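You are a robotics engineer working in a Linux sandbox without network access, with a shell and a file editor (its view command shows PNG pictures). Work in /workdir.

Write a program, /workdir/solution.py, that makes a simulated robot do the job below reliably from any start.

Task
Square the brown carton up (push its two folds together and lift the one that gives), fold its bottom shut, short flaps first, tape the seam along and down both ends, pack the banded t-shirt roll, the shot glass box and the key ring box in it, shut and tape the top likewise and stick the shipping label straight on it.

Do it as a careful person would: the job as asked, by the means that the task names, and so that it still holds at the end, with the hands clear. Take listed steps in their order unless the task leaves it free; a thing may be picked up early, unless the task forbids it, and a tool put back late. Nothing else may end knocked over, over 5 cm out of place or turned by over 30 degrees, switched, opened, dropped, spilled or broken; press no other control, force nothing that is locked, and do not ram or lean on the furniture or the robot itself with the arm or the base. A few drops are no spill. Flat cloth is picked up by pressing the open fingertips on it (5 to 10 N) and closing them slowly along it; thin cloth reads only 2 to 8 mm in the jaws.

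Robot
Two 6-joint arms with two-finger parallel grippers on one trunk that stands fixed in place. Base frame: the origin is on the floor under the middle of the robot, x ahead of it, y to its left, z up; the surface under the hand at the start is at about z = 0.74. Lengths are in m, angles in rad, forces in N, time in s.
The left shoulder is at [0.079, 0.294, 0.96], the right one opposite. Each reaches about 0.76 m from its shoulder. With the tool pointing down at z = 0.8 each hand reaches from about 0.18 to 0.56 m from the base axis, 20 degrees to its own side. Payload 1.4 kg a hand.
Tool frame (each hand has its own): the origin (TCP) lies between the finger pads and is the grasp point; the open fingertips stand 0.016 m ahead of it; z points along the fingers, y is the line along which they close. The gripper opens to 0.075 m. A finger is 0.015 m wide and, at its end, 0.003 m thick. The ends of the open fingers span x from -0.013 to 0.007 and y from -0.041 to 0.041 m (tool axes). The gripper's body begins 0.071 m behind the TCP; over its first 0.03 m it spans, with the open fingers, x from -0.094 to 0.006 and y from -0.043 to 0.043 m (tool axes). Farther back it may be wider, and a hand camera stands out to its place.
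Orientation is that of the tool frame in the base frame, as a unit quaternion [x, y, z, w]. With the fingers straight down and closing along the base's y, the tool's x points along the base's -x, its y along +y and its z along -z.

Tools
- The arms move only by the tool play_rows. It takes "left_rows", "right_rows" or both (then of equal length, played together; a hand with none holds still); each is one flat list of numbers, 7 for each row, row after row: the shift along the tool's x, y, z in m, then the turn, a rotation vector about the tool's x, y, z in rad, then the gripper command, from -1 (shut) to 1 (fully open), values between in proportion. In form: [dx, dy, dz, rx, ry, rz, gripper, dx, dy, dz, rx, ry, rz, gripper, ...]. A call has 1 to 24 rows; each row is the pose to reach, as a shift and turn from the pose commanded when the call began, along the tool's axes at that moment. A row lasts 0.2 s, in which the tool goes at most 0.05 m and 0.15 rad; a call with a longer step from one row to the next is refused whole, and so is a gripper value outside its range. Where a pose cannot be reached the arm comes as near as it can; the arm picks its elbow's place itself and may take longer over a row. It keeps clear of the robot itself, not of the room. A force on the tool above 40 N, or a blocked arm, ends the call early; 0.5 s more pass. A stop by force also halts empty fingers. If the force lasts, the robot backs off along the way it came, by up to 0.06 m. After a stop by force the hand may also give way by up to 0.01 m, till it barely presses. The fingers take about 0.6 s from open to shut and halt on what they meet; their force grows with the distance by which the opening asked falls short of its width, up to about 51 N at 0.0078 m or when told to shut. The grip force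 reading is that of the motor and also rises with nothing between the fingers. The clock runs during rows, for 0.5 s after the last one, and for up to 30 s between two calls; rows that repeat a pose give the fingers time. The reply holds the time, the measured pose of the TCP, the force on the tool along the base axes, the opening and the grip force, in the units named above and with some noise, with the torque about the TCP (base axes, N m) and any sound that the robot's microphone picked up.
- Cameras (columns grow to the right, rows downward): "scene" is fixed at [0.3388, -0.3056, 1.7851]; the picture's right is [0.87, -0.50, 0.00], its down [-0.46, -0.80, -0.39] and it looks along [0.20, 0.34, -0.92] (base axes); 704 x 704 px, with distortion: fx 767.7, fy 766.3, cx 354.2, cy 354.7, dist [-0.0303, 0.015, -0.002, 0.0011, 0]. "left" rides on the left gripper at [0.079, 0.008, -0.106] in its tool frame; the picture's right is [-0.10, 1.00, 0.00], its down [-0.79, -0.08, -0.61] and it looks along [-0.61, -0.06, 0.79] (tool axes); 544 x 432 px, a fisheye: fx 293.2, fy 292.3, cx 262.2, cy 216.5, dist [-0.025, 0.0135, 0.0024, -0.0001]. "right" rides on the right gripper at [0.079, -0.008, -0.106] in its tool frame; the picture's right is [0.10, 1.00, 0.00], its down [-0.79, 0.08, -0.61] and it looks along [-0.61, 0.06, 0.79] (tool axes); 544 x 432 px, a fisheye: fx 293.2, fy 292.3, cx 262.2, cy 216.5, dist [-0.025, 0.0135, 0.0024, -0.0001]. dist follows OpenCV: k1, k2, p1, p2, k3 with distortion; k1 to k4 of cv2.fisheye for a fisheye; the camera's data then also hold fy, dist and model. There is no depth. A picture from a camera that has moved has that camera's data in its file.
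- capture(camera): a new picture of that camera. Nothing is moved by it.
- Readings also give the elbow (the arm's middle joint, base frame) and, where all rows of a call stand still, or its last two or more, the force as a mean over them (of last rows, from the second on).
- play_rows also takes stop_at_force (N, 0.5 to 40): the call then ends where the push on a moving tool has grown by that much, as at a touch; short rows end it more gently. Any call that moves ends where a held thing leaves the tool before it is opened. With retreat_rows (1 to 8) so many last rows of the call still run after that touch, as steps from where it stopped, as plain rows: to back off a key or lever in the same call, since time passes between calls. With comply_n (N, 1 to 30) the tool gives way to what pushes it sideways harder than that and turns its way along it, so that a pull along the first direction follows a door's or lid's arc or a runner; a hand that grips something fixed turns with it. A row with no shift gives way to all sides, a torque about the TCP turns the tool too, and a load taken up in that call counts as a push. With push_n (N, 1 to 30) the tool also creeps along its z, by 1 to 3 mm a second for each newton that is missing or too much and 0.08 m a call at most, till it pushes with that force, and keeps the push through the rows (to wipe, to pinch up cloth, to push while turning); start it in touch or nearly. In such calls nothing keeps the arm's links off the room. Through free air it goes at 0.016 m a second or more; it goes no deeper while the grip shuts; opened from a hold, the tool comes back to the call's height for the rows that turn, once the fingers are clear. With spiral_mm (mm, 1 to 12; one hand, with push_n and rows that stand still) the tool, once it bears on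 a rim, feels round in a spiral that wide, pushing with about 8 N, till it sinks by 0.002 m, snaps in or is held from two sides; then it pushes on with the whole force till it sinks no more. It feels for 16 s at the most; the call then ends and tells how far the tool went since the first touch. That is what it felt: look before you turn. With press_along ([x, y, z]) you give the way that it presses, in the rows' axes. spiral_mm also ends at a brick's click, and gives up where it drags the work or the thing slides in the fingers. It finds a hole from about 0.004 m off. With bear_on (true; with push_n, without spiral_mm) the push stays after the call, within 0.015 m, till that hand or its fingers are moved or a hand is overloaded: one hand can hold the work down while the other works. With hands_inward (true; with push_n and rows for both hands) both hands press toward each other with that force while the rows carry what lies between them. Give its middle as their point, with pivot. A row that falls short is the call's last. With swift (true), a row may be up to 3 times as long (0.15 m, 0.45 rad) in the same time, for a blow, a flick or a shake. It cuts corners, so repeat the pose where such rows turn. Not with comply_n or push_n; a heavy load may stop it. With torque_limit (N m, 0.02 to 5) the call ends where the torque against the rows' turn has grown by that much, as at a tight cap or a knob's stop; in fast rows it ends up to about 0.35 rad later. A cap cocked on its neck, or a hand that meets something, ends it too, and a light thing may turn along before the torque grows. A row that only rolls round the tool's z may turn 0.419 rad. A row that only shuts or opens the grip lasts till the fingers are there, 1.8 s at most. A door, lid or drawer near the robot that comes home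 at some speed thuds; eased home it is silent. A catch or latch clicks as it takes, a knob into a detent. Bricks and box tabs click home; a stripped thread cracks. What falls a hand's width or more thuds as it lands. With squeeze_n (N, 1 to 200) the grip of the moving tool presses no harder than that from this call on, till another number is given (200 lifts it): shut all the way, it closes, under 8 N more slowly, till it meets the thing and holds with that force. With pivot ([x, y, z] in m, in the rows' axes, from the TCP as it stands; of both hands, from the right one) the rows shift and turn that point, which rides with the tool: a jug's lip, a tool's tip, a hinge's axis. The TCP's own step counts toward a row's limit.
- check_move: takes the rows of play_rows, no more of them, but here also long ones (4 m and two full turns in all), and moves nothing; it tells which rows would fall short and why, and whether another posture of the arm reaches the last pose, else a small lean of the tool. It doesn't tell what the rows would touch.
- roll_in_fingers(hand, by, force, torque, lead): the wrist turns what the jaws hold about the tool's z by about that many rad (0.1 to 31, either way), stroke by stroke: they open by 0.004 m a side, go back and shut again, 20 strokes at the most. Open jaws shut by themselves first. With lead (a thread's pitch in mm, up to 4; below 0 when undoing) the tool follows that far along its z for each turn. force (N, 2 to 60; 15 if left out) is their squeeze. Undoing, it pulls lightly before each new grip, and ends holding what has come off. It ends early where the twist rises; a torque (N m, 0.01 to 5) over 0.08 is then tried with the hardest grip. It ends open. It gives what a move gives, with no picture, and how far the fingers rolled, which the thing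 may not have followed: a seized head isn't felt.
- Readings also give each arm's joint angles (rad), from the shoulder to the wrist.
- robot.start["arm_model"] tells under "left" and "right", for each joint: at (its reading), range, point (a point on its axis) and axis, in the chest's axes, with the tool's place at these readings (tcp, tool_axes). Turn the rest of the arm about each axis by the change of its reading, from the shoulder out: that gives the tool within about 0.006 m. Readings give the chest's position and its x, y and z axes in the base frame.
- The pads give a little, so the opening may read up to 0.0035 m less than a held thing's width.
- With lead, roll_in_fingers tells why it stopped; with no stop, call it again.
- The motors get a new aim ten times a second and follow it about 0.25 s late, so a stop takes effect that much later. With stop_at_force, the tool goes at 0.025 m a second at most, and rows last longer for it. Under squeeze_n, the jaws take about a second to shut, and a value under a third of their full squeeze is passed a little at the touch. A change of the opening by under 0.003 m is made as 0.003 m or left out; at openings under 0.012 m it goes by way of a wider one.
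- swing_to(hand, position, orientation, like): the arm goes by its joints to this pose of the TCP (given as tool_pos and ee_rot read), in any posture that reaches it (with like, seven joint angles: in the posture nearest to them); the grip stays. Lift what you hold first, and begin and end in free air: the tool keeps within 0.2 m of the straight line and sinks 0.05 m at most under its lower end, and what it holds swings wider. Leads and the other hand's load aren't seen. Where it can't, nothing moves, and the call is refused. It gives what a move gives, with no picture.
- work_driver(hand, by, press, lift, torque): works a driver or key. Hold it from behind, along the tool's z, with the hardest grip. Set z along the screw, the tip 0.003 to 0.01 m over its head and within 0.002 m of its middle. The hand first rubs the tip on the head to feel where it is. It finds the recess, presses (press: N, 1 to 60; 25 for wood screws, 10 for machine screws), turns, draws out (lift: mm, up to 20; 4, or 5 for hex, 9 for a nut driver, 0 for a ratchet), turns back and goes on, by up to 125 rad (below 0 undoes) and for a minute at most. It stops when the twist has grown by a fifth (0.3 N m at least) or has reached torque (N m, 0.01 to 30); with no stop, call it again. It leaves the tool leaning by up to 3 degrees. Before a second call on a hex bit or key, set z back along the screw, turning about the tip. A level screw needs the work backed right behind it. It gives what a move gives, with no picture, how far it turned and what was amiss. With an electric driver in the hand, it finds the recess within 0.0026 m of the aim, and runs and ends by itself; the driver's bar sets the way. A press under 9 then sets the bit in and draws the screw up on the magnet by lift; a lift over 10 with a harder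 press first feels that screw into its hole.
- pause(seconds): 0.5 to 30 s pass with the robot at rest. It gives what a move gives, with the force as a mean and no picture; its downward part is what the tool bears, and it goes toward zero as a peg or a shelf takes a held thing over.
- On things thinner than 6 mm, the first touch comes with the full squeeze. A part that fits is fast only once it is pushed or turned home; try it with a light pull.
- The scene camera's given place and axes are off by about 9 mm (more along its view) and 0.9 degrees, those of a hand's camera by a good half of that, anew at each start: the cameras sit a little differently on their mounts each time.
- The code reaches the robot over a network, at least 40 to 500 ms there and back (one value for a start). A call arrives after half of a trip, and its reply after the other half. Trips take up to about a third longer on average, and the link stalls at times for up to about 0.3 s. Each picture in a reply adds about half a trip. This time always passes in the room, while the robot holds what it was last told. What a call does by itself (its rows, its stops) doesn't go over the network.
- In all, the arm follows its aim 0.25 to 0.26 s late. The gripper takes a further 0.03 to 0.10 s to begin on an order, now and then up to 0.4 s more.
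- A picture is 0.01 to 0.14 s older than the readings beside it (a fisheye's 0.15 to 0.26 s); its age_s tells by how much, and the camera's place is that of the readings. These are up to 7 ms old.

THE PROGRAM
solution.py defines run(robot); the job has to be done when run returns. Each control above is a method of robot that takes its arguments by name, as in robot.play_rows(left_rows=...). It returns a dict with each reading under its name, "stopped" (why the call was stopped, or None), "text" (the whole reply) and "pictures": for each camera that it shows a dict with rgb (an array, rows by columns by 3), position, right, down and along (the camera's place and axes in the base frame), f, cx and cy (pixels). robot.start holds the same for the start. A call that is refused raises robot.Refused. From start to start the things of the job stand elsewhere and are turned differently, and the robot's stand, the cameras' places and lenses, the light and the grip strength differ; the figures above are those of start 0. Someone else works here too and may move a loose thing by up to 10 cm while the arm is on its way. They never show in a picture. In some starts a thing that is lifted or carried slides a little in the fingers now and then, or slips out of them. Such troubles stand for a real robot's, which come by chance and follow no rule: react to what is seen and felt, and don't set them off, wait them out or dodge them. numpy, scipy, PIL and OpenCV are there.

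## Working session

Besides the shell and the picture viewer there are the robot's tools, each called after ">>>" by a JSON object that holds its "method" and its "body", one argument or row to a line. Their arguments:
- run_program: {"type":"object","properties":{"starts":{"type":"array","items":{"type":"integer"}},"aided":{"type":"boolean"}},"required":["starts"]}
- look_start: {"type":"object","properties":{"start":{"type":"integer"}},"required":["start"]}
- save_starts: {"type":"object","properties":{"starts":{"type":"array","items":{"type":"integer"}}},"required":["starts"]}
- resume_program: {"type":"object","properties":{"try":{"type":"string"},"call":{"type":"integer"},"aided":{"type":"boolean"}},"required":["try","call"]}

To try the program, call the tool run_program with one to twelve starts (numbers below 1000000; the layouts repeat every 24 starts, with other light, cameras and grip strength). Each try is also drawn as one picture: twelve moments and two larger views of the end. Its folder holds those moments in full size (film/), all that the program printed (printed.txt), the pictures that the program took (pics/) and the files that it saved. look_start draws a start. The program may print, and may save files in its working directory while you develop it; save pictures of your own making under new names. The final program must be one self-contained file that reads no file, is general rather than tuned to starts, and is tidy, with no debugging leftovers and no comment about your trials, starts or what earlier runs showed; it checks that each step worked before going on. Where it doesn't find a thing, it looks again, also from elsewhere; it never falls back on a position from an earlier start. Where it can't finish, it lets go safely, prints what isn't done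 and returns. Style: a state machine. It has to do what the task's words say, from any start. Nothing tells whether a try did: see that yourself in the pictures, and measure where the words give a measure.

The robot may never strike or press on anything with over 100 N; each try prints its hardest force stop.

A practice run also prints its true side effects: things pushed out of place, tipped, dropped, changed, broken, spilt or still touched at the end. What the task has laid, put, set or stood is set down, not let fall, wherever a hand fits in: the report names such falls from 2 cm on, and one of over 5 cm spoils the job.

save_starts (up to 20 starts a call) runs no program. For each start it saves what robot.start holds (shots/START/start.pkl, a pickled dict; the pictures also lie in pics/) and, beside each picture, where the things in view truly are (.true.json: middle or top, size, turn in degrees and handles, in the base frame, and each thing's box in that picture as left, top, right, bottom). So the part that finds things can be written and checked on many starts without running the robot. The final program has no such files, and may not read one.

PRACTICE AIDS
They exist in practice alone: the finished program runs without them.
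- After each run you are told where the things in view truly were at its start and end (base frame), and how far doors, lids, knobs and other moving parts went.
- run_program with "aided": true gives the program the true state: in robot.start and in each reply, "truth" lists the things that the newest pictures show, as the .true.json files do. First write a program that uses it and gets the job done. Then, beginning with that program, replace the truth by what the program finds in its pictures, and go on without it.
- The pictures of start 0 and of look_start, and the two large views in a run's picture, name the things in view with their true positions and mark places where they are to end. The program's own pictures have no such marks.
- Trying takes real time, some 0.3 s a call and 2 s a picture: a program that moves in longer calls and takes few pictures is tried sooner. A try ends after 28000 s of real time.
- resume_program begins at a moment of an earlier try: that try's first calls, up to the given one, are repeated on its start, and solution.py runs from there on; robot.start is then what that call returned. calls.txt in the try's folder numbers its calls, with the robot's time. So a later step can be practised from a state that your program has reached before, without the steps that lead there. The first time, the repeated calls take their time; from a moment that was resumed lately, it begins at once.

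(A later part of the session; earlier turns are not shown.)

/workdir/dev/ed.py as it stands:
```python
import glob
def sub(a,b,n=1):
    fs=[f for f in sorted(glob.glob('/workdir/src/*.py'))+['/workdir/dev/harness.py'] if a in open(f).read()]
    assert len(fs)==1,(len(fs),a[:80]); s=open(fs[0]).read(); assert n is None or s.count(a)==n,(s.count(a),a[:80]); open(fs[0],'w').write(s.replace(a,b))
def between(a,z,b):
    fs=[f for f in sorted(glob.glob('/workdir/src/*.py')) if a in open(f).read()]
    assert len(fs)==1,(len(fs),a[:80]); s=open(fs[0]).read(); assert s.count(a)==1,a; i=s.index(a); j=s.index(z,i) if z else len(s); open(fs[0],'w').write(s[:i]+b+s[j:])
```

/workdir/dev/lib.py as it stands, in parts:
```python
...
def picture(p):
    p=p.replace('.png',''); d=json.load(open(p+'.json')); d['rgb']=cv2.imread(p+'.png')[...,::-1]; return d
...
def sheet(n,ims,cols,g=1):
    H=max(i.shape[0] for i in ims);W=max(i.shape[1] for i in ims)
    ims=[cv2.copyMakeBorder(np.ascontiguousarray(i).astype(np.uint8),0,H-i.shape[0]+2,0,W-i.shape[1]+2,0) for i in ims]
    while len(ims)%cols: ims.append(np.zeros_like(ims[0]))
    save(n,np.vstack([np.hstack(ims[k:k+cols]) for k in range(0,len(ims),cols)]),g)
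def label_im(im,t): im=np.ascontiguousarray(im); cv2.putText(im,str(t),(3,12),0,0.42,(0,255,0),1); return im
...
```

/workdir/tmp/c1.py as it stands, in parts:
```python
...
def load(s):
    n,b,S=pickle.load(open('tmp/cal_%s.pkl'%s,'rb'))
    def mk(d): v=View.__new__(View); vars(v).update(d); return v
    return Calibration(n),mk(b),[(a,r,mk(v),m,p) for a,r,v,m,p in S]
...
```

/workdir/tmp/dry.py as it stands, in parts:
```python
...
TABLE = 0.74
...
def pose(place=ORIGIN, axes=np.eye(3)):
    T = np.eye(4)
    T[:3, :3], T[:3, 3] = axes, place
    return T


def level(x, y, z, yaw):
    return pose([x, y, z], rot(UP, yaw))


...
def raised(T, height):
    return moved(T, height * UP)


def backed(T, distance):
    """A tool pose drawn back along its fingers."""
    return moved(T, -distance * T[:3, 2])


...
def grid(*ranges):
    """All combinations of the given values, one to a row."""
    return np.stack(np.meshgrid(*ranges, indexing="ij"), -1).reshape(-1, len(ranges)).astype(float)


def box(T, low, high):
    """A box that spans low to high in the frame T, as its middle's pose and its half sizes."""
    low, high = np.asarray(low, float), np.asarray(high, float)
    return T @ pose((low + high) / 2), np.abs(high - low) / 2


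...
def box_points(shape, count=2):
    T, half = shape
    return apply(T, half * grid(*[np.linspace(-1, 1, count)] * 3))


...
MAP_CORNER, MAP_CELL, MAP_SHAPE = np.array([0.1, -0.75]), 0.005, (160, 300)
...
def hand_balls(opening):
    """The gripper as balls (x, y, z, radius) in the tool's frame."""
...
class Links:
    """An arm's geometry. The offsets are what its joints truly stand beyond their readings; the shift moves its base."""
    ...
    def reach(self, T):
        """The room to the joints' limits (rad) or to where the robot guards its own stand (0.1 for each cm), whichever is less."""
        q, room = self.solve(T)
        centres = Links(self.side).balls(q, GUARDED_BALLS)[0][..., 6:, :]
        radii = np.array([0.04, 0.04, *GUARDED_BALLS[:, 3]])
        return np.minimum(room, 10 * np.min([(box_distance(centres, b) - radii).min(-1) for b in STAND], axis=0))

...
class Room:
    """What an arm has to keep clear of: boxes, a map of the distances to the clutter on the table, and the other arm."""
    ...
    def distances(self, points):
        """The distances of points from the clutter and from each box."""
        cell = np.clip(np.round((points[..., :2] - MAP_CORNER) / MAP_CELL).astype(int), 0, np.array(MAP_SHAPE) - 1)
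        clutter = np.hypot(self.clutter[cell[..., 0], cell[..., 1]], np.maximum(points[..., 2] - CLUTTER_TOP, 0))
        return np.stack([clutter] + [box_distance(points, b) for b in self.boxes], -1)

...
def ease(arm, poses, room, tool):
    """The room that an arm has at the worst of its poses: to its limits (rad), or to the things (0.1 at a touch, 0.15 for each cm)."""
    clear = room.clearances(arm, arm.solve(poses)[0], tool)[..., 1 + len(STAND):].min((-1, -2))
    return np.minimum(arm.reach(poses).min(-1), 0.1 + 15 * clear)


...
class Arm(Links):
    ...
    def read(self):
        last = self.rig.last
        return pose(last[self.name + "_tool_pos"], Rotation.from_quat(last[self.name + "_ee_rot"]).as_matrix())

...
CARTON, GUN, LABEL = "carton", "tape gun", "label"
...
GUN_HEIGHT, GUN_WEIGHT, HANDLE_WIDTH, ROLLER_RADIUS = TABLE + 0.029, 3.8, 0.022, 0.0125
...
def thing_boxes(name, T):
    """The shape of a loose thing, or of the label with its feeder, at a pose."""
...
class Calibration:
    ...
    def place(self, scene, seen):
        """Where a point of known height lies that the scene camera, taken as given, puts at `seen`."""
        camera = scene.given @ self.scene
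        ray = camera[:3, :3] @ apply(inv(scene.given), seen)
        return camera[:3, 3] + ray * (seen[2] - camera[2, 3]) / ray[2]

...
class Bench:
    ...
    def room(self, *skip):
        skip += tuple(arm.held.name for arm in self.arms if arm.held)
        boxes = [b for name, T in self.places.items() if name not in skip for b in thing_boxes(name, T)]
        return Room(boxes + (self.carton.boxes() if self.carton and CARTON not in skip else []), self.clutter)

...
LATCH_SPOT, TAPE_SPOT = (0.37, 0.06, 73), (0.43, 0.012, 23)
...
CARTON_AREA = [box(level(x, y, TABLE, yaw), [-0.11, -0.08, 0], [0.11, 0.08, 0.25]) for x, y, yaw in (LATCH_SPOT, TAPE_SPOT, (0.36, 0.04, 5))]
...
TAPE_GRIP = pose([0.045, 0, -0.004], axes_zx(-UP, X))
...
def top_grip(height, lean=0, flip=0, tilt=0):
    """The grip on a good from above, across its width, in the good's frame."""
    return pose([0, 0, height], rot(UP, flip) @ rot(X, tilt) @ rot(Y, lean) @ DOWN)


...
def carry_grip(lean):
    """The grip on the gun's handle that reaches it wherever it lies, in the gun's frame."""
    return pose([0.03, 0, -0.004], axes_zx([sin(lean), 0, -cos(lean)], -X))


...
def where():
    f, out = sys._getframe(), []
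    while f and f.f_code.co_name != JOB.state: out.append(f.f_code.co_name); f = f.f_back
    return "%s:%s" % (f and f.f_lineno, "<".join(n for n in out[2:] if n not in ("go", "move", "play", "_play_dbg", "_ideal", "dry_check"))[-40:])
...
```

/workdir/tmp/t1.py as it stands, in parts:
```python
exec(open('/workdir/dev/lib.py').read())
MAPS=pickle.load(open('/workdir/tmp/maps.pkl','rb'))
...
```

```bash
cd /workdir; sed -n 360,710p src/8_job.py
```

```text
        short = min(self.find_carton().flaps[k] for k in SHORT_FLAPS)
        return "fold_short" if short < 40 else "latch" if short < 75 else "shut_long"

    def at_spot(self, spot):
        return near(self.carton.frame, level(spot[0], spot[1], self.carton.frame[2, 3], spot[2]), 0.016, 4.5)

    def fold(self, arm, k, spot, angle=None):
        """Pinches a flap, slides the carton by it to a spot, and breaks its crease by bending it to the angle."""
        here = self.carton
        there = here if self.at_spot(spot) else here.at(level(spot[0], spot[1], here.frame[2, 3], spot[2]))
        now = here.flaps[k]
        last = now if angle is None else angle

        def poses(*option):
            first, *later = (pinch_pose(flap, *option) for flap in (here.flap(k), there.flap(k), there.flap(k, last)))
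            return [backed(first, 0.045), first, *later]

        span = 0.08 if k in LONG_FLAPS else 0.03
        options = list(itertools.product(np.linspace(-span, span, 5), range(-50, 51, 10), (1, -1)))
        if k in LONG_FLAPS and angle:
            options = [(-0.093, lean, 1) for lean in (54, 58, 62, 66, 70)]
        options = [option for option in options if arm.reach(poses(*option)[:2]).min() > 0.08]
        if not options:
            raise Trouble(f"the {arm.name} hand cannot reach the flap")
        room = Room(self.room(CARTON).boxes + there.boxes(k), self.clutter)
        grip = choose(arm, lambda *o: poses(*o)[2:], options, room, hand_balls(0.004), lambda along, lean, flip: 0.001 * abs(lean) + 0.5 * abs(along))
        note("fold", arm.name, k, grip)
        self.rest(arm.other)
        self.travel(arm, poses(*grip)[0], 0.05, 0.015)
        arm.move(poses(*grip)[1], step=0.02)
        if arm.grip(0) < 0.0012:
            raise Trouble("the flap is not in the jaws")
        if there is not here:
            way = [raised(pinch_pose(here.at(blend(here.frame, there.frame, t)).flap(k), *grip), 0.004) for t in (0.25, 0.5, 0.75, 1)]
            arm.move(way, step=0.02, turn=4.5)
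            arm.settle(way[-1])
            self.carton = there
        if angle is not None:
            arm.move([pinch_pose(there.flap(k, a), *grip) for a in np.linspace(now, angle, 9)[1:]], hold=2)
            last = max(now, angle / 2)
            arm.move([pinch_pose(there.flap(k, a), *grip) for a in np.linspace(angle, last, 4)[1:]])
        arm.grip(0.04)
        arm.move(backed(pinch_pose(there.flap(k, last), *grip), 0.05))
        self.carton = there.folded(k, last)
        self.find_carton()

    def fold_short(self):
        """Breaks the creases of the short flaps and sweeps both in past square, so that they stay half shut."""
        for k in SHORT_FLAPS:
            if self.carton.flaps[k] < 15:
                self.fold(self.left, k, LATCH_SPOT, 50)
        if not self.at_spot(LATCH_SPOT):
            self.fold(self.right, 3, LATCH_SPOT)
        carton = self.carton
        if min(carton.flaps[k] for k in SHORT_FLAPS) < 12:
            raise Trouble("a short flap's crease has not given")

        def fingers(arm, angles):
            s, k = arm.side, 0 if arm is self.left else 2
            axes = [rot(X, -7.5 - 2.5 * s) @ axes_zx([-s * sin(22 - 0.07 * a), 0, -cos(22 - 0.07 * a)], Y) for a in angles]
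            return [tip(on_flap(carton, k, a, 0.025 * s), carton.frame[:3, :3] @ R) for a, R in zip(angles, axes)]

        for arm in self.arms:
            self.travel(arm, fingers(arm, [5])[0], 0.0, 0.012)
        self.rig.go({arm: fingers(arm, range(10, 106, 5)) for arm in self.arms}, hold=2)
        check("swept")
        self.rig.go({arm: fingers(arm, range(95, 34, -10)) for arm in self.arms})
        self.carton = carton.folded(0, 53).folded(2, 53)
        if min(self.find_carton().flaps[k] for k in SHORT_FLAPS) < 40:
            raise Trouble("a short flap has sprung back")
        return "latch"

    def latch(self):
        """Holds both short flaps down with the left fingers while the first long flap is folded over their edges."""
        left, right, carton, F = self.left, self.right, self.carton, self.carton.frame

        def skid(height):
            return F @ tip([-0.058, -0.028, 0.047 + height], axes_zx([-cos(47), 0, -sin(47)], UP), FINGERTIP - 0.013 * X)

        def pinch(angle):
            return pinch_pose(carton.flap(1, angle), 0.085, -68, -1)

        def finger(angle):
            return tip(on_flap(carton, 1, angle, -0.04), F[:3, :3] @ axes_zx([-0.5, -0.6, -1], Y))

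        self.rest(right)
        self.travel(left, skid(0.06), 0.0, 0.012)
        left.load = Load(point=np.array([-0.05, 0, -0.025]))
        left.move([skid(0.04), skid(0.02), skid(-0.008)], [ORIGIN, -3 * UP, -5 * UP], step=0.008)
        self.carton = carton.folded(0, 90).folded(2, 90)
        check("skid")
        now = carton.flaps[1]
        self.travel(right, raised(backed(pinch(now), 0.01), 0.035), 0.05, 0.012)
        right.move(pinch(now), step=0.02)
        if right.grip(0) < 0.0012:
            raise Trouble("the flap is not in the jaws")
        right.move([pinch(a) for a in np.linspace(now, 72, 12)[1:]], hold=2)
        self.carton = self.carton.folded(1, 70)
        check("bent")
        left.move(skid(0.075), ORIGIN, step=0.02)
        left.load = Load()
        self.travel(left, raised(finger(70), 0.025), 0.0, 0.012)
        left.move([finger(72)] * 2, [ORIGIN, flap_push(carton, 1, 72, 5)], step=0.008)
        check("finger")
        right.grip(0.016)
        right.move(backed(pinch(72), 0.045), step=0.02)
        left.move([finger(80), finger(90)], [flap_push(carton, 1, 80, 6), -7 * UP], step=0.008, hold=2)
        check("pressed")
        left.move([finger(a) for a in (80, 60, 40, 25)], ORIGIN)
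        self.carton = self.carton.folded(1, 40).folded(0, 86).folded(2, 86)
        if min(self.find_carton().flaps[k] for k in SHORT_FLAPS) < 75:
            raise Trouble("a short flap has not stayed under the long one")
        return "shut_long"

    def shut_long(self):
        """Folds both long flaps down and holds them with the right fingers astride the seam."""
        self.find(GUN)
        self.find_carton()
        if not self.at_spot(TAPE_SPOT):
            self.fold(self.right, 3, TAPE_SPOT)
        if self.carton.flaps[3] < (30 if self.to_pack else 22):
            self.fold(self.right, 3, TAPE_SPOT, 77 if self.to_pack else 65)
        left, right, carton, F = self.left, self.right, self.carton, self.carton.frame

        def finger(angle):
            return tip(on_flap(carton, 1, angle, 0.055, 0.06), F[:3, :3] @ axes_zx([0.4, -0.9, -1], Y))

        def fork(angle):
            return hold_pose(F, apply(inv(F), on_flap(carton, 3, angle, 0.067, 0.056)) + heading(145) * HOLD_JAWS / 2, 55, 42)

        self.rest(right)
        self.travel(left, moved(finger(carton.flaps[1] - 15), 0.01 * F[:3, 1]), 0.0, 0.015)
        self.travel(right, raised(fork(carton.flaps[3] - 10), 0.04), HOLD_JAWS, 0.015)
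        right.move(fork(carton.flaps[3] - 10), step=0.02)
        steps = (((38, 0), (30, 0)), ((50, 2), (40, 1.5)), ((60, 3), (46, 2.5)), ((75, 4.5), (46, 2.5)), ((90, 7), (46, 2.5)),
                 ((90, 7), (60, 3.5)), ((90, 7), (75, 4.5)), ((90, 7), (90, 7)))
        self.rig.go({left: [finger(a) for (a, _), _ in steps], right: [fork(a) for _, (a, _) in steps]}, step=0.006,
                    push={left: [flap_push(carton, 1, *step) for step, _ in steps], right: [flap_push(carton, 3, *step) for _, step in steps]})
        check("shut")
        self.rig.go({}, push={left: ORIGIN, right: -14 * UP})
        left.move(raised(finger(85), 0.05))
        self.carton = replace(carton, flaps=(90.0,) * 4)
        if min(self.find_carton([left]).flaps[k] for k in LONG_FLAPS) < 75:
            raise Trouble("a long flap is not down")
        return "tape"

    def tape(self):
        """Lays one strip up the near end, along the seam and down the far end. The roller finds the walls and edges by feel."""
        left, right, S = self.left, self.right, raised(self.carton.frame, HALF_HIGH)
        grip, along = self.pick_up(GUN, left, lambda place: TAPE_GRIP, [left]), S[:3, 0]
        self.eyes.hand(left)

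        def gun(s, z, slope, y=0.0):
            return gun_pose(S, s, z, slope, y) @ grip

        def roller():
            return apply(inv(S) @ left.at @ inv(grip), ROLLER)[::2]

        def expect(rips, height=None):
            note("roller", 1000 * roller(), self.rig.sounds.count("rip"))
            if height is not None and abs(roller()[1] - height) > 0.008:
                raise Trouble("the roller does not run on the carton")
            if "snap" in self.rig.sounds or self.rig.sounds.count("rip") < rips:
                raise Trouble("the tape does not take hold")

        self.travel(left, gun(-0.03, 0.045, 85, 0.11))
        self.eyes.hand(left)
        grip = gun_grip(self.eyes.scene(), left.at, grip)
        left.move(gun(-0.075, 0.035, 94, 0.052), step=0.02)
        left.move(gun(-0.075, 0.006, 94, 0.052), -4 * UP, step=0.006, hold=2)
        top = roller()[1] - ROLLER_RADIUS
        note("top", top)
        way = ((-0.08, 0.032, 0.05), (-0.125, 0.027, 0.025), (-0.141, 0, 0.012), (-0.141, -0.04, 0))
        left.move([gun(s, top + z, 94, y) for s, z, y in way], ORIGIN, step=0.02)
        self.rig.sounds.clear()
        left.move(gun(-0.11, top - 0.04, 94), 4 * along, step=0.006, hold=2)
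        check("wall", S)
        expect(0)
        left.move(gun(roller()[0], top - 0.015, 94), 5 * along + 1.5 * UP, step=0.006)
        wall, aim = roller()[0], np.array([roller()[0], top - 0.015])
        for _ in range(14):
            over, above = (roller() - [wall, top]) / ROLLER_RADIUS
            note("  edge", 1000 * (roller() - [wall, top]), 1000 * (aim - [wall, top]))
            if over > 1:
                break
            angle = np.degrees(min(np.arccos(1 - max(over, 0)), np.arcsin(np.clip(above + 2 * (over > 0.25), 0, 1))))
            aim += 0.005 * np.array([sin(angle), cos(angle)])
            left.move(gun(*aim, 94), 4.2 * (cos(angle - 15) * along - sin(angle - 15) * UP))
        expect(1, top + ROLLER_RADIUS)
        z = roller()[1]
        left.move([gun(roller()[0] + 0.005, z, 95), gun(wall + 0.055, z, 98)], -5.5 * UP, step=0.008)
        check("top", S)
        expect(3, z)
        right.move([right.goal, raised(right.goal, 0.03)], ORIGIN, step=0.02)
        self.travel(right, hold_pose(S, [-0.07, -0.10, 0.03], 55, 45), margin=0.012)
        left.move([gun(0.0, z, 90), gun(0.06, z + 0.006, 50)], step=0.01, turn=3.5)
        check("mid", S)
        expect(6, z + 0.003)
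        hold = hold_pose(S, [-0.055, -0.005, 0], 45, 55)
        self.travel(right, raised(hold, 0.025), margin=0.012)
        right.move([hold, hold], [ORIGIN, -14 * UP], step=0.008)
        left.move(gun(wall + 0.195, z + 0.008, 42), step=0.01, turn=3.5)
        z = roller()[1]
        for s in wall + np.arange(0.2, 0.28, 0.005):
            left.move(gun(s, z, 42))
            if roller()[1] < z - 0.005:
                break
        note("far edge", s - wall)
        left.move(gun(roller()[0], z - 0.025, 42), -5 * along, step=0.005)
        wall, laid = roller()[0], self.rig.sounds.count("rip")
        left.move(gun(wall, z - 0.012, 42), step=0.005)
        left.move([gun(wall, z - 0.03, 42), gun(wall, z - 0.054, 42)], -5 * along - 1.5 * UP, step=0.006)
        check("down", S)
        expect(laid + 1)
        z = roller()[1]
        left.move([gun(wall + 0.01, z, 45), gun(wall + 0.045, z + 0.01, 55), gun(wall + 0.035, 0.05, 60)], ORIGIN, step=0.012)
        note("sounds", Counter(self.rig.sounds))
        right.move([right.goal, raised(right.goal, 0.04)], ORIGIN, step=0.02)
        self.set_down(left, self.gun_stand)
        if min(self.find_carton().flaps) < 80:
            raise Trouble("the tape does not hold the flaps")
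        self.steps_done += 1
        return "turn_over" if self.to_pack else "return_gun"

    def turn_over(self):
        """Clamps the carton between both hands above its middle and rolls it over onto its taped bottom."""
        F = self.carton.frame

        def fingers(arm, stop, out=0.0):
            x, y, z, yaw, turn, slope = stop
            axes = rot(Y, turn - 7) @ axes_zy([0, -cos(slope), -sin(slope)], X) if arm is self.left else axes_zx([0.23, 0.82, -0.52], -X)
            return level(x, y, z, yaw) @ tip([0, arm.side * (HALF_WIDE + BOARD / 2 + out), 0], axes, FINGERTIP - 0.003 * X)

        def press(arm, stop):
            return -12 * arm.side * heading(stop[3] + 90) + 0.6 * UP

        first = np.array([*F[:2, 3], F[2, 3] - 0.042, yaw_of(F), 0, 30])
        stops = np.vstack([first, ROLL_WAY])
        stops = [a + t * (b - a) for a, b in zip(stops, stops[1:]) for t in (0.25, 0.5, 0.75, 1)]
        for arm, jaws in zip(self.arms, (0.06, 0.0)):
            self.travel(arm, fingers(arm, first, 0.03), jaws)
        self.rig.go({arm: fingers(arm, first) for arm in self.arms}, step=0.01)
        self.rig.go({}, hold=2, push={arm: press(arm, first) for arm in self.arms})
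        self.rig.go({arm: [fingers(arm, stop) for stop in stops] for arm in self.arms}, step=0.015, turn=5.7,
                    push={arm: [press(arm, stop) for stop in stops] for arm in self.arms})
        check("rolled")
        self.rig.go({}, push=dict.fromkeys(self.arms, ORIGIN))
        self.rig.go({arm: fingers(arm, stops[-1], 0.03) for arm in self.arms}, step=0.015)
        self.carton = self.carton.reversed().at(level(0.355, 0.04, TABLE + HALF_HIGH, 5))
        self.find_carton()
        return "pack"

    def pack(self):
        """Lays the roll along the right wall and stacks the two boxes along the left one."""
        if not self.to_pack:
            self.steps_done = 3
            return "close"
        name = self.to_pack[0]
        good = GOODS[name]
        arm = getattr(self, good.hand)
        self.find(name)
        inside = level(*self.find_carton().frame[:2, 3], TABLE + 2 * BOARD, yaw_of(self.carton.frame))

        def grip_for(place):
            return max((packing_grip(good, flip) for flip in (0, 180)), key=lambda grip: arm.reach([place @ grip, raised(place @ grip, 0.07)]).min())

        self.rest(arm.other)
        self.pick_up(name, arm, grip_for)
        low = sum(other.size[2] for n, other in GOODS.items() if n not in self.to_pack and other.hand == good.hand) + good.grip_height + 0.003
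        stops = ((0, 0, 0.225, -10, 15), (-0.02, 0.5, 0.13, 5, good.lean), (-0.02, 0.7, 0.09, 9, good.lean),
                 (-0.007, 0.85, 0.06, 8, good.lean), (-0.01, 1, 0, 7, good.lean))

        def way_in(steeper):
            return [inside @ pose([x, -arm.side * share * good.side, max(z, low)], rot(X, -arm.side * lean) @ rot(Y, pitch - steeper * (z > 0)) @ DOWN)
                    for x, share, z, pitch, lean in stops]

        way = way_in(*choose(arm, way_in, grid((0, 4, 8)), self.room(CARTON), hand_balls(0), lambda steeper: 0.02 * steeper))
        self.travel(arm, way[0], margin=0.015)
        arm.move(way[1:4], step=0.015)
        arm.move(way[4], step=0.01, hold=1)
        note("low", arm.at[:3, 3] - way[4][:3, 3])
        arm.load = Load()
        arm.grip(arm.opening + 0.012)
        arm.held = None
        self.to_pack.pop(0)
        arm.move(way[3::-1], step=0.02)
        return "pack"

    def return_gun(self):
        self.move_gun(self.gun_home)
        self.steps_done = 5
        return "label"

    def label(self):
        """Peels the label off by its free end, lays it on the carton far end first, and wipes it down."""
        left, right, L = self.left, self.right, self.find(LABEL)
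        S = goal = raised(self.find_carton().frame, HALF_HIGH) @ pose([0, 0.022, 0])
        end, free = [-LABEL_LENGTH / 2 + 0.017, 0, 0], LABEL_LENGTH - 0.017

        def lay(slope, askew, flip, jaws=0.0):
            chord = free - 0.002 * slope / 40
            return nip_pose(goal, [LABEL_LENGTH / 2 - chord * cos(slope), 0, chord * sin(slope)], 24, askew, flip, jaws)

        def poses(pitch, *hold):
            return [backed(nip_pose(L, end, pitch, *hold), 0.04), nip_pose(L, end, pitch, *hold), lay(40, *hold), moved(lay(4, *hold), -0.04 * goal[:3, 0])]

        def wiper(s, y, z=0.0):
            return S @ tip([s, y, z], axes_zx([-0.1, -0.7, -1], Y))

        options = itertools.product(range(20, 51, 5), range(-30, 41, 10), (1, -1))
        pitch, *hold = choose(right, poses, options, self.room(LABEL, CARTON), hand_balls(0.04), lambda pitch, askew, _: 0.008 * abs(pitch - 25) + 0.004 * abs(askew))
        note("label", pitch, hold)
        nip, flip = nip_pose(L, end, pitch, *hold), hold[1]
        self.travel(right, backed(nip, 0.04), 0.04, 0.015)
        right.move(nip, step=0.01, hold=1)
        right.grip(0)
        right.move([moved(nip, L[:3, :3] @ shift) for shift in ([-0.003, 0, 0.025], [-0.01, 0, 0.06], [-0.03, 0, 0.12])], step=0.012)
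        right.load = Load(np.array([[0, -flip * 0.005, 0.05, 0.035], [0, -flip * 0.02, 0.09, 0.035]]))
        self.travel(right, raised(lay(40, *hold), 0.025), margin=0.015)
        right.load = Load()
        self.clear_view(apply(goal, grid((-0.05, 0.05), (-0.04, 0.04), (0.03,))), [left])
        goal = inv(label_error(self.eyes.scene(), goal, right.at)) @ goal
        self.eyes.hand(right)
        right.move(raised(lay(40, *hold), 0.015), step=0.015)
        right.move([raised(lay(40, *hold), -0.003)] + [lay(slope, *hold) for slope in (30, 20, 12, 4)], step=0.007)
        self.travel(left, wiper(0.02, 0, 0.03), 0.04, 0.015)
        left.move(wiper(0.02, 0), -6 * UP, step=0.01, hold=2)
        right.jaws = 0.012
        right.move(lay(4, *hold, 0.012), hold=3)
        out = moved(lay(4, *hold, 0.012), -0.04 * goal[:3, 0])
        right.move([out, raised(out, 0.03)], step=0.008)
        self.rest(right, 20)
        for y in (0, -0.024, 0.024):
            left.move([raised(left.goal, 0.012), wiper(0, y, 0.012)], ORIGIN, step=0.02)
            left.move([wiper(0, y), wiper(0.03, y), wiper(-0.033, y)], -6 * UP, step=0.01)
        left.move(raised(left.goal, 0.04), ORIGIN, step=0.02)
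        self.rest(left, 20)
        check("label")
        self.steps_done = 6
        return None


def run(robot):
    Job(robot).run()
```

```bash
cd /workdir; cat dev/dryrun; cat dev/dryall; ls x; ls runs | tail -30
```

```text
#!/usr/bin/env python3
# dryrun start... : runs the dev build against a robot that goes where it is told
import sys,json,pickle,glob,time
src="".join(open(f).read() for f in sorted(glob.glob('/workdir/src/*.py')))+open('/workdir/dev/harness.py').read()
open('/workdir/tmp/dry.py','w').write(src)
exec(compile(src,'/workdir/tmp/dry.py','exec')); DRY=True; MAX_TROUBLES=0
for a in sys.argv[1:]:
    if '=' in a: exec(a)
QUIET=globals().get('QUIET',True)
def note(*a):
    if not QUIET or str(a[0]).startswith(('!!','**','== END','Trace',*globals().get('SHOW',()))): print('   ',*a)
HANDS=('left','right')
class Fake:
    Refused=KeyError
    def __init__(s,n):
        s.start=pickle.load(open(f'/workdir/shots/{n}/start.pkl','rb')); s.state=dict(s.start); s.truth=[]; s.t=0
        for c in ('left','right','scene'): s.truth+=json.load(open(f'/workdir/shots/{n}/pics/000_{c}.true.json'))['things']
        s.T={h:pose(s.start[h+'_tool_pos'],Rotation.from_quat(s.start[h+'_ee_rot']).as_matrix()) for h in HANDS}
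    def play_rows(s,**kw):
        for h in HANDS:
            if h+'_rows' in kw:
                r=np.reshape(kw[h+'_rows'],(-1,7)); s.T[h]=T=s.T[h]@pose(r[-1,:3],Rotation.from_rotvec(r[-1,3:6]).as_matrix())
                gap=(r[-1,6]+1)*0.0375
                if gap==0:
                    f=sys._getframe()
                    while f and f.f_code.co_name!='pick_up': f=f.f_back
                    gap=f.f_locals['width'] if f else s.state[h+'_finger_gap'] if getattr(JOB,h).held else 0.0025
                s.state={**s.state,h+'_tool_pos':T[:3,3],h+'_ee_rot':Rotation.from_matrix(T[:3,:3]).as_quat(),h+'_finger_gap':gap}
        s.t+=0.2*len(r)+0.7
        return {**s.state,'text':'heard: rip rip','stopped':None,'time':s.t}
    def capture(s,camera): return {**s.state,'pictures':s.start['pictures'],'truth':s.truth,'time':s.t}
def dry_check(rig,paths):
    n=len(next(iter(paths.values()))); P={h:np.array(paths.get(h,[h.goal]*n)) for h in rig.arms}
    B={h:h.balls(h.solve(P[h])[0],h.tool) for h in rig.arms}; L,R=B.values()
    D=(np.linalg.norm(L[0][:,:,None]-R[0][:,None],axis=-1)-L[1][:,None]-R[1]); d=D.min()
    if d<-0.004: note('!!ARMS',JOB.state,where(),round(d,3),[int(i) for i in np.unravel_index(D.argmin(),D.shape)])
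    if JOB.carton is None: return
    for h in paths:
        for name,T in JOB.places.items():
            c=min((box_distance(B[h][0],b)-B[h][1]).min() for b in thing_boxes(name,T))
            g=sys._getframe(); mine=set()
            while g:
                if g.f_code.co_name in('pick_up','set_down'): mine.add(g.f_locals['name'])
                g=g.f_back
            if c<0.0 and name not in mine and not (name==LABEL and JOB.state=='label'): note('!!HIT',JOB.state,where(),h.name,name,round(c,3))
        c=(Room([],JOB.clutter).distances(B[h][0])[...,0]-B[h][1]).min()
        if c<-0.002: note('!!CLUTTER',JOB.state,where(),h.name,round(c,3))
_p2=Rig.play
def _ideal(self,paths,pushes=None,**o):
    _p2(self,paths,pushes,**o)
    for a in paths:
        G=a.goal; f=sys._getframe()
        while f and f.f_code.co_name!='tape': f=f.f_back
        if f and 'along' not in f.f_locals: f=None
        if f and a.held and 's' in f.f_locals and f.f_locals['s']>0.118: G=raised(G,-0.006)
        if f and a.held and a.push@f.f_locals['along']>3.9 and 'wall' not in f.f_locals: G=moved(G,-0.011*f.f_locals['along'])
        if f and a.held and a.push[2]<-3.9 and 'top' not in f.f_locals: G=raised(G,0.0065)
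        if f and a.held and 'aim' in f.f_locals and 'z' not in f.f_locals and f.f_locals['aim'][1]>f.f_locals['top']+0.002: G=moved(G,0.004*f.f_locals['along'])
        if JOB.state=='prise' and a.name=='right' and G[2,3]>0.79: G=raised(G,-0.01)
        T=Links(a.side).forward(a.solve(G)[0])[0]
        self.robot._r.state=self.last={**self.last,a.name+'_tool_pos':T[:3,3],a.name+'_ee_rot':Rotation.from_matrix(T[:3,:3]).as_quat()}
Rig.play=_ideal
def _cal(self):
    for arm in self.arms: self.rest(arm,55)
    for arm in self.arms:
        for T in Links(arm.side).forward(CALIBRATION_POSTURES)[0]: self.travel(arm,T,0.0,0.015)
        self.rest(arm,55)
    dice=np.random.default_rng(SEED); self.eyes.calibration=Calibration(np.concatenate([np.zeros(6),*[np.r_[np.zeros(6),ERR*np.clip(dice.normal(size=9),-1.6,1.6)] for _ in 'lr']]))
    for arm in self.arms: arm.adopt(self.eyes.calibration.links[arm.side])
    return 'survey'
Job.calibrate=_cal; ERR=globals().get('ERR',1.0); USE_TRUTH={"flat","carton","thing","gun","label"}
def find_carton(view,guess,*a): return guess
_ft=find_thing
def find_thing(view,name,was=None,*a):
    if was is not None: return was
    T=MAPS[SEED][1][name] if SEED in MAPS else _ft(view,name)
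    if T is None: T=_real['find_thing'](view,name)
    return level(0.56,0.31,GUN_HEIGHT,0) if T is None and name==GUN else T
def gun_grip(view,tool,grip): return grip
MAPS=pickle.load(open('/workdir/tmp/maps.pkl','rb'))
def clutter_map(views,boxes):
    cells=grid(*[c+MAP_CELL*np.arange(n) for c,n in zip(MAP_CORNER,MAP_SHAPE)]); o=OFFSET
    x,y=(cells-o).T
    bad=((x>0.445)&(y<-0.29))|((y>0.48)&(x>0.28)&(x<0.52))|((x>0.735)&(y<0.25))
    if SEED in MAPS: bad=(MAPS[SEED][0].ravel()==0)&(cells[:,0]>0.22)&~((cells[:,0]<0.425+o[0])&(cells[:,1]<-0.25))
    return cv2.distanceTransform((~bad).reshape(MAP_SHAPE).astype(np.uint8),cv2.DIST_L2,5)*MAP_CELL
for a in sys.argv[1:]:
    if '=' in a: continue
    SEED=int(a); f=Fake(int(a)); w=np.array([t['centre'][:2] for t in f.truth if t['name']=='silicone wrap'] or [[0.472,-0.315]])
    OFFSET=np.array([w[:,0].min()-0.472,w[:,1].max()+0.315]); t0=time.time(); print('start',a,OFFSET)
    try: run(f)
    except Exception: pass
    print('    cpu %.0f'%(time.time()-t0))
#!/bin/bash
cd /workdir; A=("$@"); H=$(( (${#A[@]}+1)/2 ))
timeout 570 dev/dryrun $X ${A[@]:0:$H} > tmp/o1.txt & sleep 1; timeout 570 dev/dryrun $X ${A[@]:$H} > tmp/o2.txt; wait
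cat tmp/o1.txt tmp/o2.txt | grep -v "cpu \|== END None" | cut -c1-150 | awk '{k=$1 $2 $3 $4; if($1=="start"){delete seen} if(!(k in seen))print; seen[k]=1}'
a1.py
a2.py
a3.py
068_start2
068_start3
068_start4
068_start5
068_start6
068_start7
068_start8
068_start9
069_start10
069_start2
069_start6
070_start14
071_start14
072_start14
073_start14
074_start14
075_start14
076_start14
077_start14
078_start14
079_start14
080_start14
081_start14
082_start0
082_start1
082_start2
082_start4
082_start6
082_start8
083_start0
```

```bash
cd /workdir; python3 - <<'E'
import json
for s in range(24):
    T={t['name']:t for t in json.load(open(f'shots/{s}/pics/000_scene.true.json'))} if False else None
import glob
f=glob.glob('shots/0/pics/*.true.json'); print(f)
d=json.load(open(f[0])); print(type(d))
for s in range(24):
    T={}
    for f in glob.glob(f'shots/{s}/pics/*.true.json'):
        d=json.load(open(f)); d=d if isinstance(d,list) else d.get('things',d)
        for t in d: T[t['name']]=t
    o=[]
    for n in ('brown carton','banded t-shirt roll','shot glass box','key ring box','red tape gun','shipping label'):
        t=T.get(n)
        if t is None: o.append('%22s'%'-'); continue
        c=t['handles'][0] if n=='red tape gun' else t['centre']
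        o.append('(%.2f,%5.2f) %4d'%(c[0],c[1],t.get('yaw',0)))
    print('%2d'%s,' | '.join(o))
E
```

```text
['shots/0/pics/000_scene.true.json', 'shots/0/pics/000_right.true.json', 'shots/0/pics/000_left.true.json']
<class 'dict'>
 0                      - | (0.37, 0.31)   27 | (0.53,-0.23) -144 | (0.30,-0.12)  166 |                      - | (0.70,-0.10) -119
 1                      - | (0.43, 0.37)   81 | (0.59,-0.17)  -99 | (0.41,-0.13)  -25 |                      - | (0.68,-0.15)  -90
 2                      - | (0.31, 0.28)  -67 | (0.51,-0.25)  134 | (0.27,-0.15)   75 |                      - | (0.65,-0.24) -104
 3                      - | (0.34, 0.23)  -50 | (0.32,-0.15)   37 | (0.55,-0.32)  132 |                      - | (0.70,-0.29) -102
 4 (0.48, 0.12)  -61 | (0.43, 0.37)  175 | (0.58,-0.21)  -84 | (0.39,-0.16)   72 |                      - | (0.71,-0.18)  -84
 5                      - | (0.30, 0.06)  -91 | (0.47,-0.14) -164 | (0.30,-0.18) -123 |                      - | (0.62,-0.12)  -90
 6 (0.45, 0.19)  -12 | (0.42, 0.40)  -89 | (0.53,-0.16)   93 | (0.23,-0.01)  -16 |                      - | (0.64,-0.14)  -82
 7                      - | (0.28, 0.07)   82 | (0.35,-0.31)  -91 | (0.30,-0.13) -100 | (0.47, 0.24)    4 | (0.49,-0.28) -103
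 8                      - | (0.33, 0.33)  118 | (0.49,-0.22)   16 | (0.33,-0.23)  -64 |                      - | (0.60,-0.23)  -83
 9 (0.42, 0.08)  -54 | (0.29, 0.29) -150 | (0.25,-0.23)  134 | (0.28,-0.10)  159 |                      - | (0.65,-0.21) -116
10                      - | (0.41, 0.26)  131 | (0.32,-0.25)    1 | (0.46,-0.31)   31 |                      - | (0.70,-0.30) -103
11                      - | (0.33, 0.26)   63 | (0.49,-0.21)  -81 | (0.30,-0.21) -166 |                      - | (0.62,-0.25)  -53
12 (0.51,-0.02)  -98 | (0.30, 0.20) -132 | (0.69,-0.10)  157 | (0.31,-0.32) -178 |                      - | (0.66,-0.37) -101
13                      - | (0.31, 0.22)  -97 | (0.53,-0.20) -136 | (0.38,-0.25)   62 |                      - | (0.64,-0.19) -101
14                      - | (0.45, 0.38)   15 | (0.53,-0.19)  -73 | (0.38,-0.27)   40 |                      - | (0.64,-0.20)  -86
15 (0.50, 0.03)  -90 | (0.33, 0.23) -179 | (0.43,-0.30) -111 | (0.26,-0.22) -169 |                      - | (0.62,-0.30)  -80
16                      - | (0.35, 0.25) -142 | (0.50,-0.23) -102 | (0.28,-0.11)  -89 |                      - | (0.65,-0.23)  -63
17                      - | (0.42, 0.26)  152 | (0.54,-0.28)  -83 | (0.41,-0.29)  166 |                      - | (0.66,-0.20) -120
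18                      - | (0.34, 0.31)   33 | (0.27,-0.15)  -15 | (0.53,-0.22)  140 |                      - | (0.65,-0.15)  -78
19                      - | (0.44, 0.29)    1 | (0.41,-0.23) -164 | (0.59,-0.01)  -12 |                      - | (0.60,-0.26) -106
20                      - | (0.25, 0.26) -138 | (0.41,-0.25)  -49 | (0.28,-0.08)  -60 |                      - | (0.61,-0.24)  -63
21 (0.49, 0.12)  -69 | (0.30, 0.32) -118 | (0.38,-0.12)    1 | (0.53,-0.22)   67 |                      - | (0.65,-0.19)  -94
22                      - | (0.27, 0.28)   89 | (0.50,-0.22)  -95 | (0.36,-0.14)  -72 |                      - | (0.59,-0.18) -110
23                      - | (0.37, 0.35)   17 | (0.29,-0.11)  -66 | (0.47,-0.16)  -14 |                      - | (0.60,-0.22)  -92
```

```bash
cd /workdir; python3 - <<'E'
exec(open('dev/ed.py').read())
s=open('dev/dryrun').read()
s=s.replace("if c<0.0 and name not in mine and","if c<0.0 and name not in mine and not (h.held and h.held.name==name) and")
open('dev/dryrun','w').write(s)
exec(open('dev/lib.py').read())
sheet('a',[label_im(picture(f'shots/{s}/pics/000_scene')['rgb'].copy(),s) for s in (3,12)],2,0.8)
E
X='SHOW=("spot",)' dev/dryall 3 12
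```

```text
start 3 [ 0.  -0.1]
    spot tape gun [ 0.565  0.225 50.   ] 0.015 -0.04
    spot t-shirt roll [  0.3   0.3 165. ] 0.025 0.26
    spot shot glass box [ 0.28 -0.32  0.  ] 0.051 0.24
    spot key ring box [  0.28  -0.42 120.  ] 0.026 0.22
    ** TROUBLE tape #184 the left hand cannot reach ['tape:1624', 'pick_up:1046', 'approach:1035']
    == END tape #184 t=370
start 12 [ 0.   -0.15]
    spot tape gun [ 0.58  0.24 60.  ] 0.025 0.14
    spot t-shirt roll [ 0.26  0.24 75.  ] 0.02 0.35
    ** TROUBLE park #39 the right hand cannot reach ['park:1297', 'pick_up:1046', 'approach:1035']
    == END park #39 t=93
```

View /workdir/tmp/a.png

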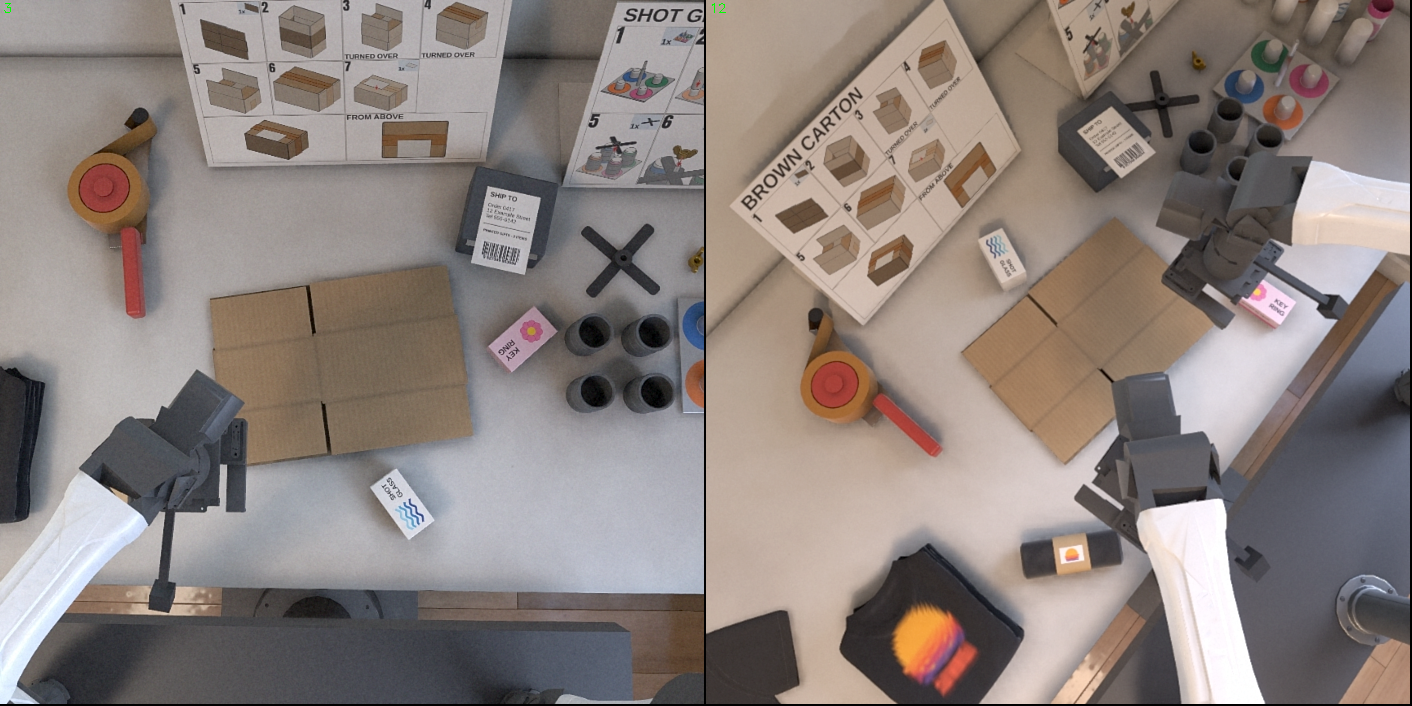

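```bash
cd /workdir; python3 - <<'E'
exec(open('dev/lib.py').read())
M=pickle.load(open('tmp/maps.pkl','rb')); print(sorted(M))
R=Links(-1.0); place=level(0.69,-0.10,TABLE,157)
for along in (0,0.02):
  for tilt in (0,-10,10,-20,20):
    print(along,tilt,[round(float(max(R.reach([backed(place@pose([along,0,0])@top_grip(0.032,lean,f,tilt),b) for b in (0,0.065)]).min() for f in (180,))),2) for lean in range(-80,81,10)])
for s in (3,12,7,15,10):
    T=[t for f in glob.glob(f'shots/{s}/pics/*.true.json') for t in json.load(open(f))['things']]
    print(s,[(t['name'],np.round(t['centre'],2),np.round(t['size'],2),t.get('yaw')) for t in T if 'shirt' in t['name'] and 'roll' not in t['name']][:3])
E
cat dev/cmap
```

```text
[0, 1, 2, 3, 4, 5, 6, 7, 8, 9, 10, 11]
0 0 [0.55, 0.44, 0.21, -0.08, -0.41, -0.77, -1.15, -1.54, -2.03, -2.5, -2.96, -3.38, -3.78, -4.14, -4.44, -4.69, -4.88]
0 -10 [0.43, 0.26, -0.02, -0.36, -0.73, -1.11, -1.5, -1.97, -2.42, -2.86, -3.27, -3.65, -3.99, -4.29, -4.54, -4.74, -4.88]
0 10 [0.61, 0.6, 0.44, 0.19, -0.1, -0.45, -0.82, -1.22, -1.64, -2.15, -2.66, -3.14, -3.59, -3.99, -4.35, -4.65, -4.89]
0 -20 [0.31, 0.09, -0.25, -0.65, -1.06, -1.47, -1.94, -2.39, -2.82, -3.22, -3.59, -3.92, -4.21, -4.46, -4.65, -4.79, -4.88]
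0 20 [0.65, 0.76, 0.64, 0.45, 0.18, -0.14, -0.51, -0.91, -1.34, -1.83, -2.38, -2.91, -3.41, -3.87, -4.28, -4.62, -4.89]
0.02 0 [0.54, 0.58, 0.36, 0.08, -0.25, -0.61, -0.98, -1.37, -1.84, -2.31, -2.76, -3.18, -3.58, -3.93, -4.24, -4.49, -4.68]
0.02 -10 [0.49, 0.4, 0.12, -0.22, -0.58, -0.95, -1.34, -1.8, -2.25, -2.67, -3.08, -3.45, -3.79, -4.09, -4.34, -4.54, -4.68]
0.02 10 [0.58, 0.7, 0.59, 0.36, 0.06, -0.27, -0.64, -1.03, -1.45, -1.96, -2.45, -2.93, -3.38, -3.78, -4.14, -4.45, -4.68]
0.02 -20 [0.45, 0.22, -0.12, -0.51, -0.92, -1.34, -1.79, -2.23, -2.65, -3.04, -3.4, -3.73, -4.01, -4.26, -4.45, -4.59, -4.68]
0.02 20 [0.62, 0.77, 0.81, 0.62, 0.36, 0.04, -0.32, -0.72, -1.14, -1.62, -2.17, -2.7, -3.2, -3.66, -4.07, -4.41, -4.69]
3 []
12 []
7 [('folded printed t-shirt', array([0.34, 0.47, 0.79]), array([0.19, 0.23, 0.02]), -90.0), ('folded printed t-shirt', array([0.34, 0.47, 0.79]), array([0.19, 0.23, 0.02]), -90.0), ('folded printed t-shirt', array([0.34, 0.47, 0.79]), array([0.19, 0.23, 0.02]), -90.0)]
15 []
10 []
#!/usr/bin/env python3
import sys
exec(open('/workdir/dev/lib.py').read())
ims=[]
for d in rundirs(*map(int,sys.argv[1:])):
    f=sorted(glob.glob(d+'/ck_*_park.pkl'))
    if not f: continue
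    ck=pickle.load(open(f[0],'rb')); c=ck['job']['clutter'].astype(float)
    r=[r for r in records(d) if r['kind']=='find_flat' and r['state']=='survey'][0]; v=view_of(r)
    cells=grid(*[c0+MAP_CELL*np.arange(n) for c0,n in zip(MAP_CORNER,MAP_SHAPE)],[TABLE])
    im=v.sample(v.rgb,cells).reshape(*MAP_SHAPE,3).astype(float); im[v.outside(cells).reshape(MAP_SHAPE)]=60
    im[c==0]=im[c==0]*0.6+[100,0,0]
    for b in thing_boxes(GUN,ck['job']['gun_stand']):
        im[(box_distance(cells+0.01*UP,b)<0).reshape(MAP_SHAPE)]+=[0,60,0]
    ims.append(label_im(cv2.resize(np.clip(im,0,255)[::-1,::-1].astype(np.uint8),None,fx=1.6,fy=1.6),d.split('_')[-1]))
sheet('a',ims,3,0.8)
```

```bash
cd /workdir; cat > tmp/t1.py <<'E'
exec(open('dev/lib.py').read())
M=pickle.load(open('tmp/maps.pkl','rb'))
L=Links(1.0); L.name='left'
for s in (3,7,10):
    clutter=M[s][0].astype(float); room=Room(CARTON_AREA,clutter)
    spots = grid(np.arange(0.34, 0.62, 0.01), np.arange(0.15, 0.37, 0.01), np.arange(50, 111, 5))
    outline = np.vstack([box_points(b, 4) for b in thing_boxes(GUN, pose())])
    places = np.array([level(x, y, GUN_HEIGHT, yaw) for x, y, yaw in spots])
    points = outline @ np.swapaxes(places[:, :3, :3], 1, 2) + places[:, None, :3, 3]
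    clear = room.distances(points).min((1, 2)); ok=np.where(clear>0.003)[0]
    tool=hand_balls(0.06)
    f=lambda g,room: ease(L, places[ok, None] @ [g, raised(g, 0.06), backed(g, 0.065)], room, tool)
    e1=f(TAPE_GRIP,room); e2=np.max([f(carry_grip(l),room) for l in (15,25,35)],0)
    low=Room([box(level(*TAPE_SPOT[:2],TABLE,TAPE_SPOT[2]),[-0.11,-0.08,0],[0.11,0.08,0.18])],clutter); e3=f(TAPE_GRIP,low)
    for e in (np.minimum(e1,e2),np.minimum(e3,e2)):
        print(s)
        for k in np.argsort(-np.minimum(e,10*clear[ok]))[:3]: print('  ',spots[ok[k]],round(clear[ok[k]],3),round(e1[k],2),round(e2[k],2),round(e3[k],2))
    c=clutter==0; xs=MAP_CORNER[0]+MAP_CELL*np.arange(160); ys=MAP_CORNER[1]+MAP_CELL*np.arange(300)
    print('  first clutter y by x:',[(round(x,2),round(float(ys[(ys>0.1)][np.argmax(c[i][ys>0.1])]),2)) for i,x in enumerate(xs) if i%8==0 and 0.24<x<0.8])
E
python3 tmp/t1.py
```

```text
3
   [ 0.56  0.17 90.  ] 0.01 0.09 0.06 0.09
   [ 0.56  0.18 95.  ] 0.005 0.12 0.07 0.12
   [ 0.55  0.17 95.  ] 0.01 0.04 0.13 0.04
3
   [ 0.56  0.17 90.  ] 0.01 0.09 0.06 0.09
   [ 0.56  0.18 95.  ] 0.005 0.12 0.07 0.12
   [ 0.55  0.17 95.  ] 0.01 0.04 0.13 0.04
  first clutter y by x: [(np.float64(0.26), 0.41), (np.float64(0.3), 0.36), (np.float64(0.34), 0.37), (np.float64(0.38), 0.36), (np.float64(0.42), 0.36), (np.float64(0.46), 0.36), (np.float64(0.5), 0.43), (np.float64(0.54), 0.43), (np.float64(0.58), 0.44), (np.float64(0.62), 0.44), (np.float64(0.66), 0.44), (np.float64(0.7), 0.45), (np.float64(0.74), 0.45), (np.float64(0.78), 0.45)]
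7
   [ 0.54  0.27 80.  ] 0.038 0.37 0.41 0.37
   [ 0.55  0.27 80.  ] 0.043 0.34 0.37 0.34
   [ 0.55  0.26 80.  ] 0.051 0.34 0.36 0.34
7
   [ 0.54  0.27 80.  ] 0.038 0.37 0.41 0.37
   [ 0.55  0.27 80.  ] 0.043 0.34 0.37 0.34
   [ 0.55  0.26 80.  ] 0.051 0.34 0.36 0.34
  first clutter y by x: [(np.float64(0.26), 0.38), (np.float64(0.3), 0.38), (np.float64(0.34), 0.38), (np.float64(0.38), 0.37), (np.float64(0.42), 0.37), (np.float64(0.46), 0.51), (np.float64(0.5), 0.53), (np.float64(0.54), 0.55), (np.float64(0.58), 0.57), (np.float64(0.62), 0.59), (np.float64(0.66), 0.15), (np.float64(0.7), 0.16), (np.float64(0.74), 0.1), (np.float64(0.78), 0.11)]
10
   [ 0.56  0.25 70.  ] 0.016 0.24 0.23 0.24
   [ 0.57  0.28 70.  ] 0.02 0.16 0.29 0.16
   [ 0.57  0.29 70.  ] 0.016 0.16 0.3 0.16
10
   [ 0.56  0.25 70.  ] 0.016 0.24 0.23 0.24
   [ 0.57  0.28 70.  ] 0.02 0.16 0.29 0.16
   [ 0.57  0.29 70.  ] 0.016 0.16 0.3 0.16
  first clutter y by x: [(np.float64(0.26), 0.53), (np.float64(0.3), 0.38), (np.float64(0.34), 0.38), (np.float64(0.38), 0.38), (np.float64(0.42), 0.37), (np.float64(0.46), 0.36), (np.float64(0.5), 0.4), (np.float64(0.54), 0.6), (np.float64(0.58), 0.57), (np.float64(0.62), 0.61), (np.float64(0.66), 0.68), (np.float64(0.7), 0.1), (np.float64(0.74), 0.1), (np.float64(0.78), 0.1)]
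```

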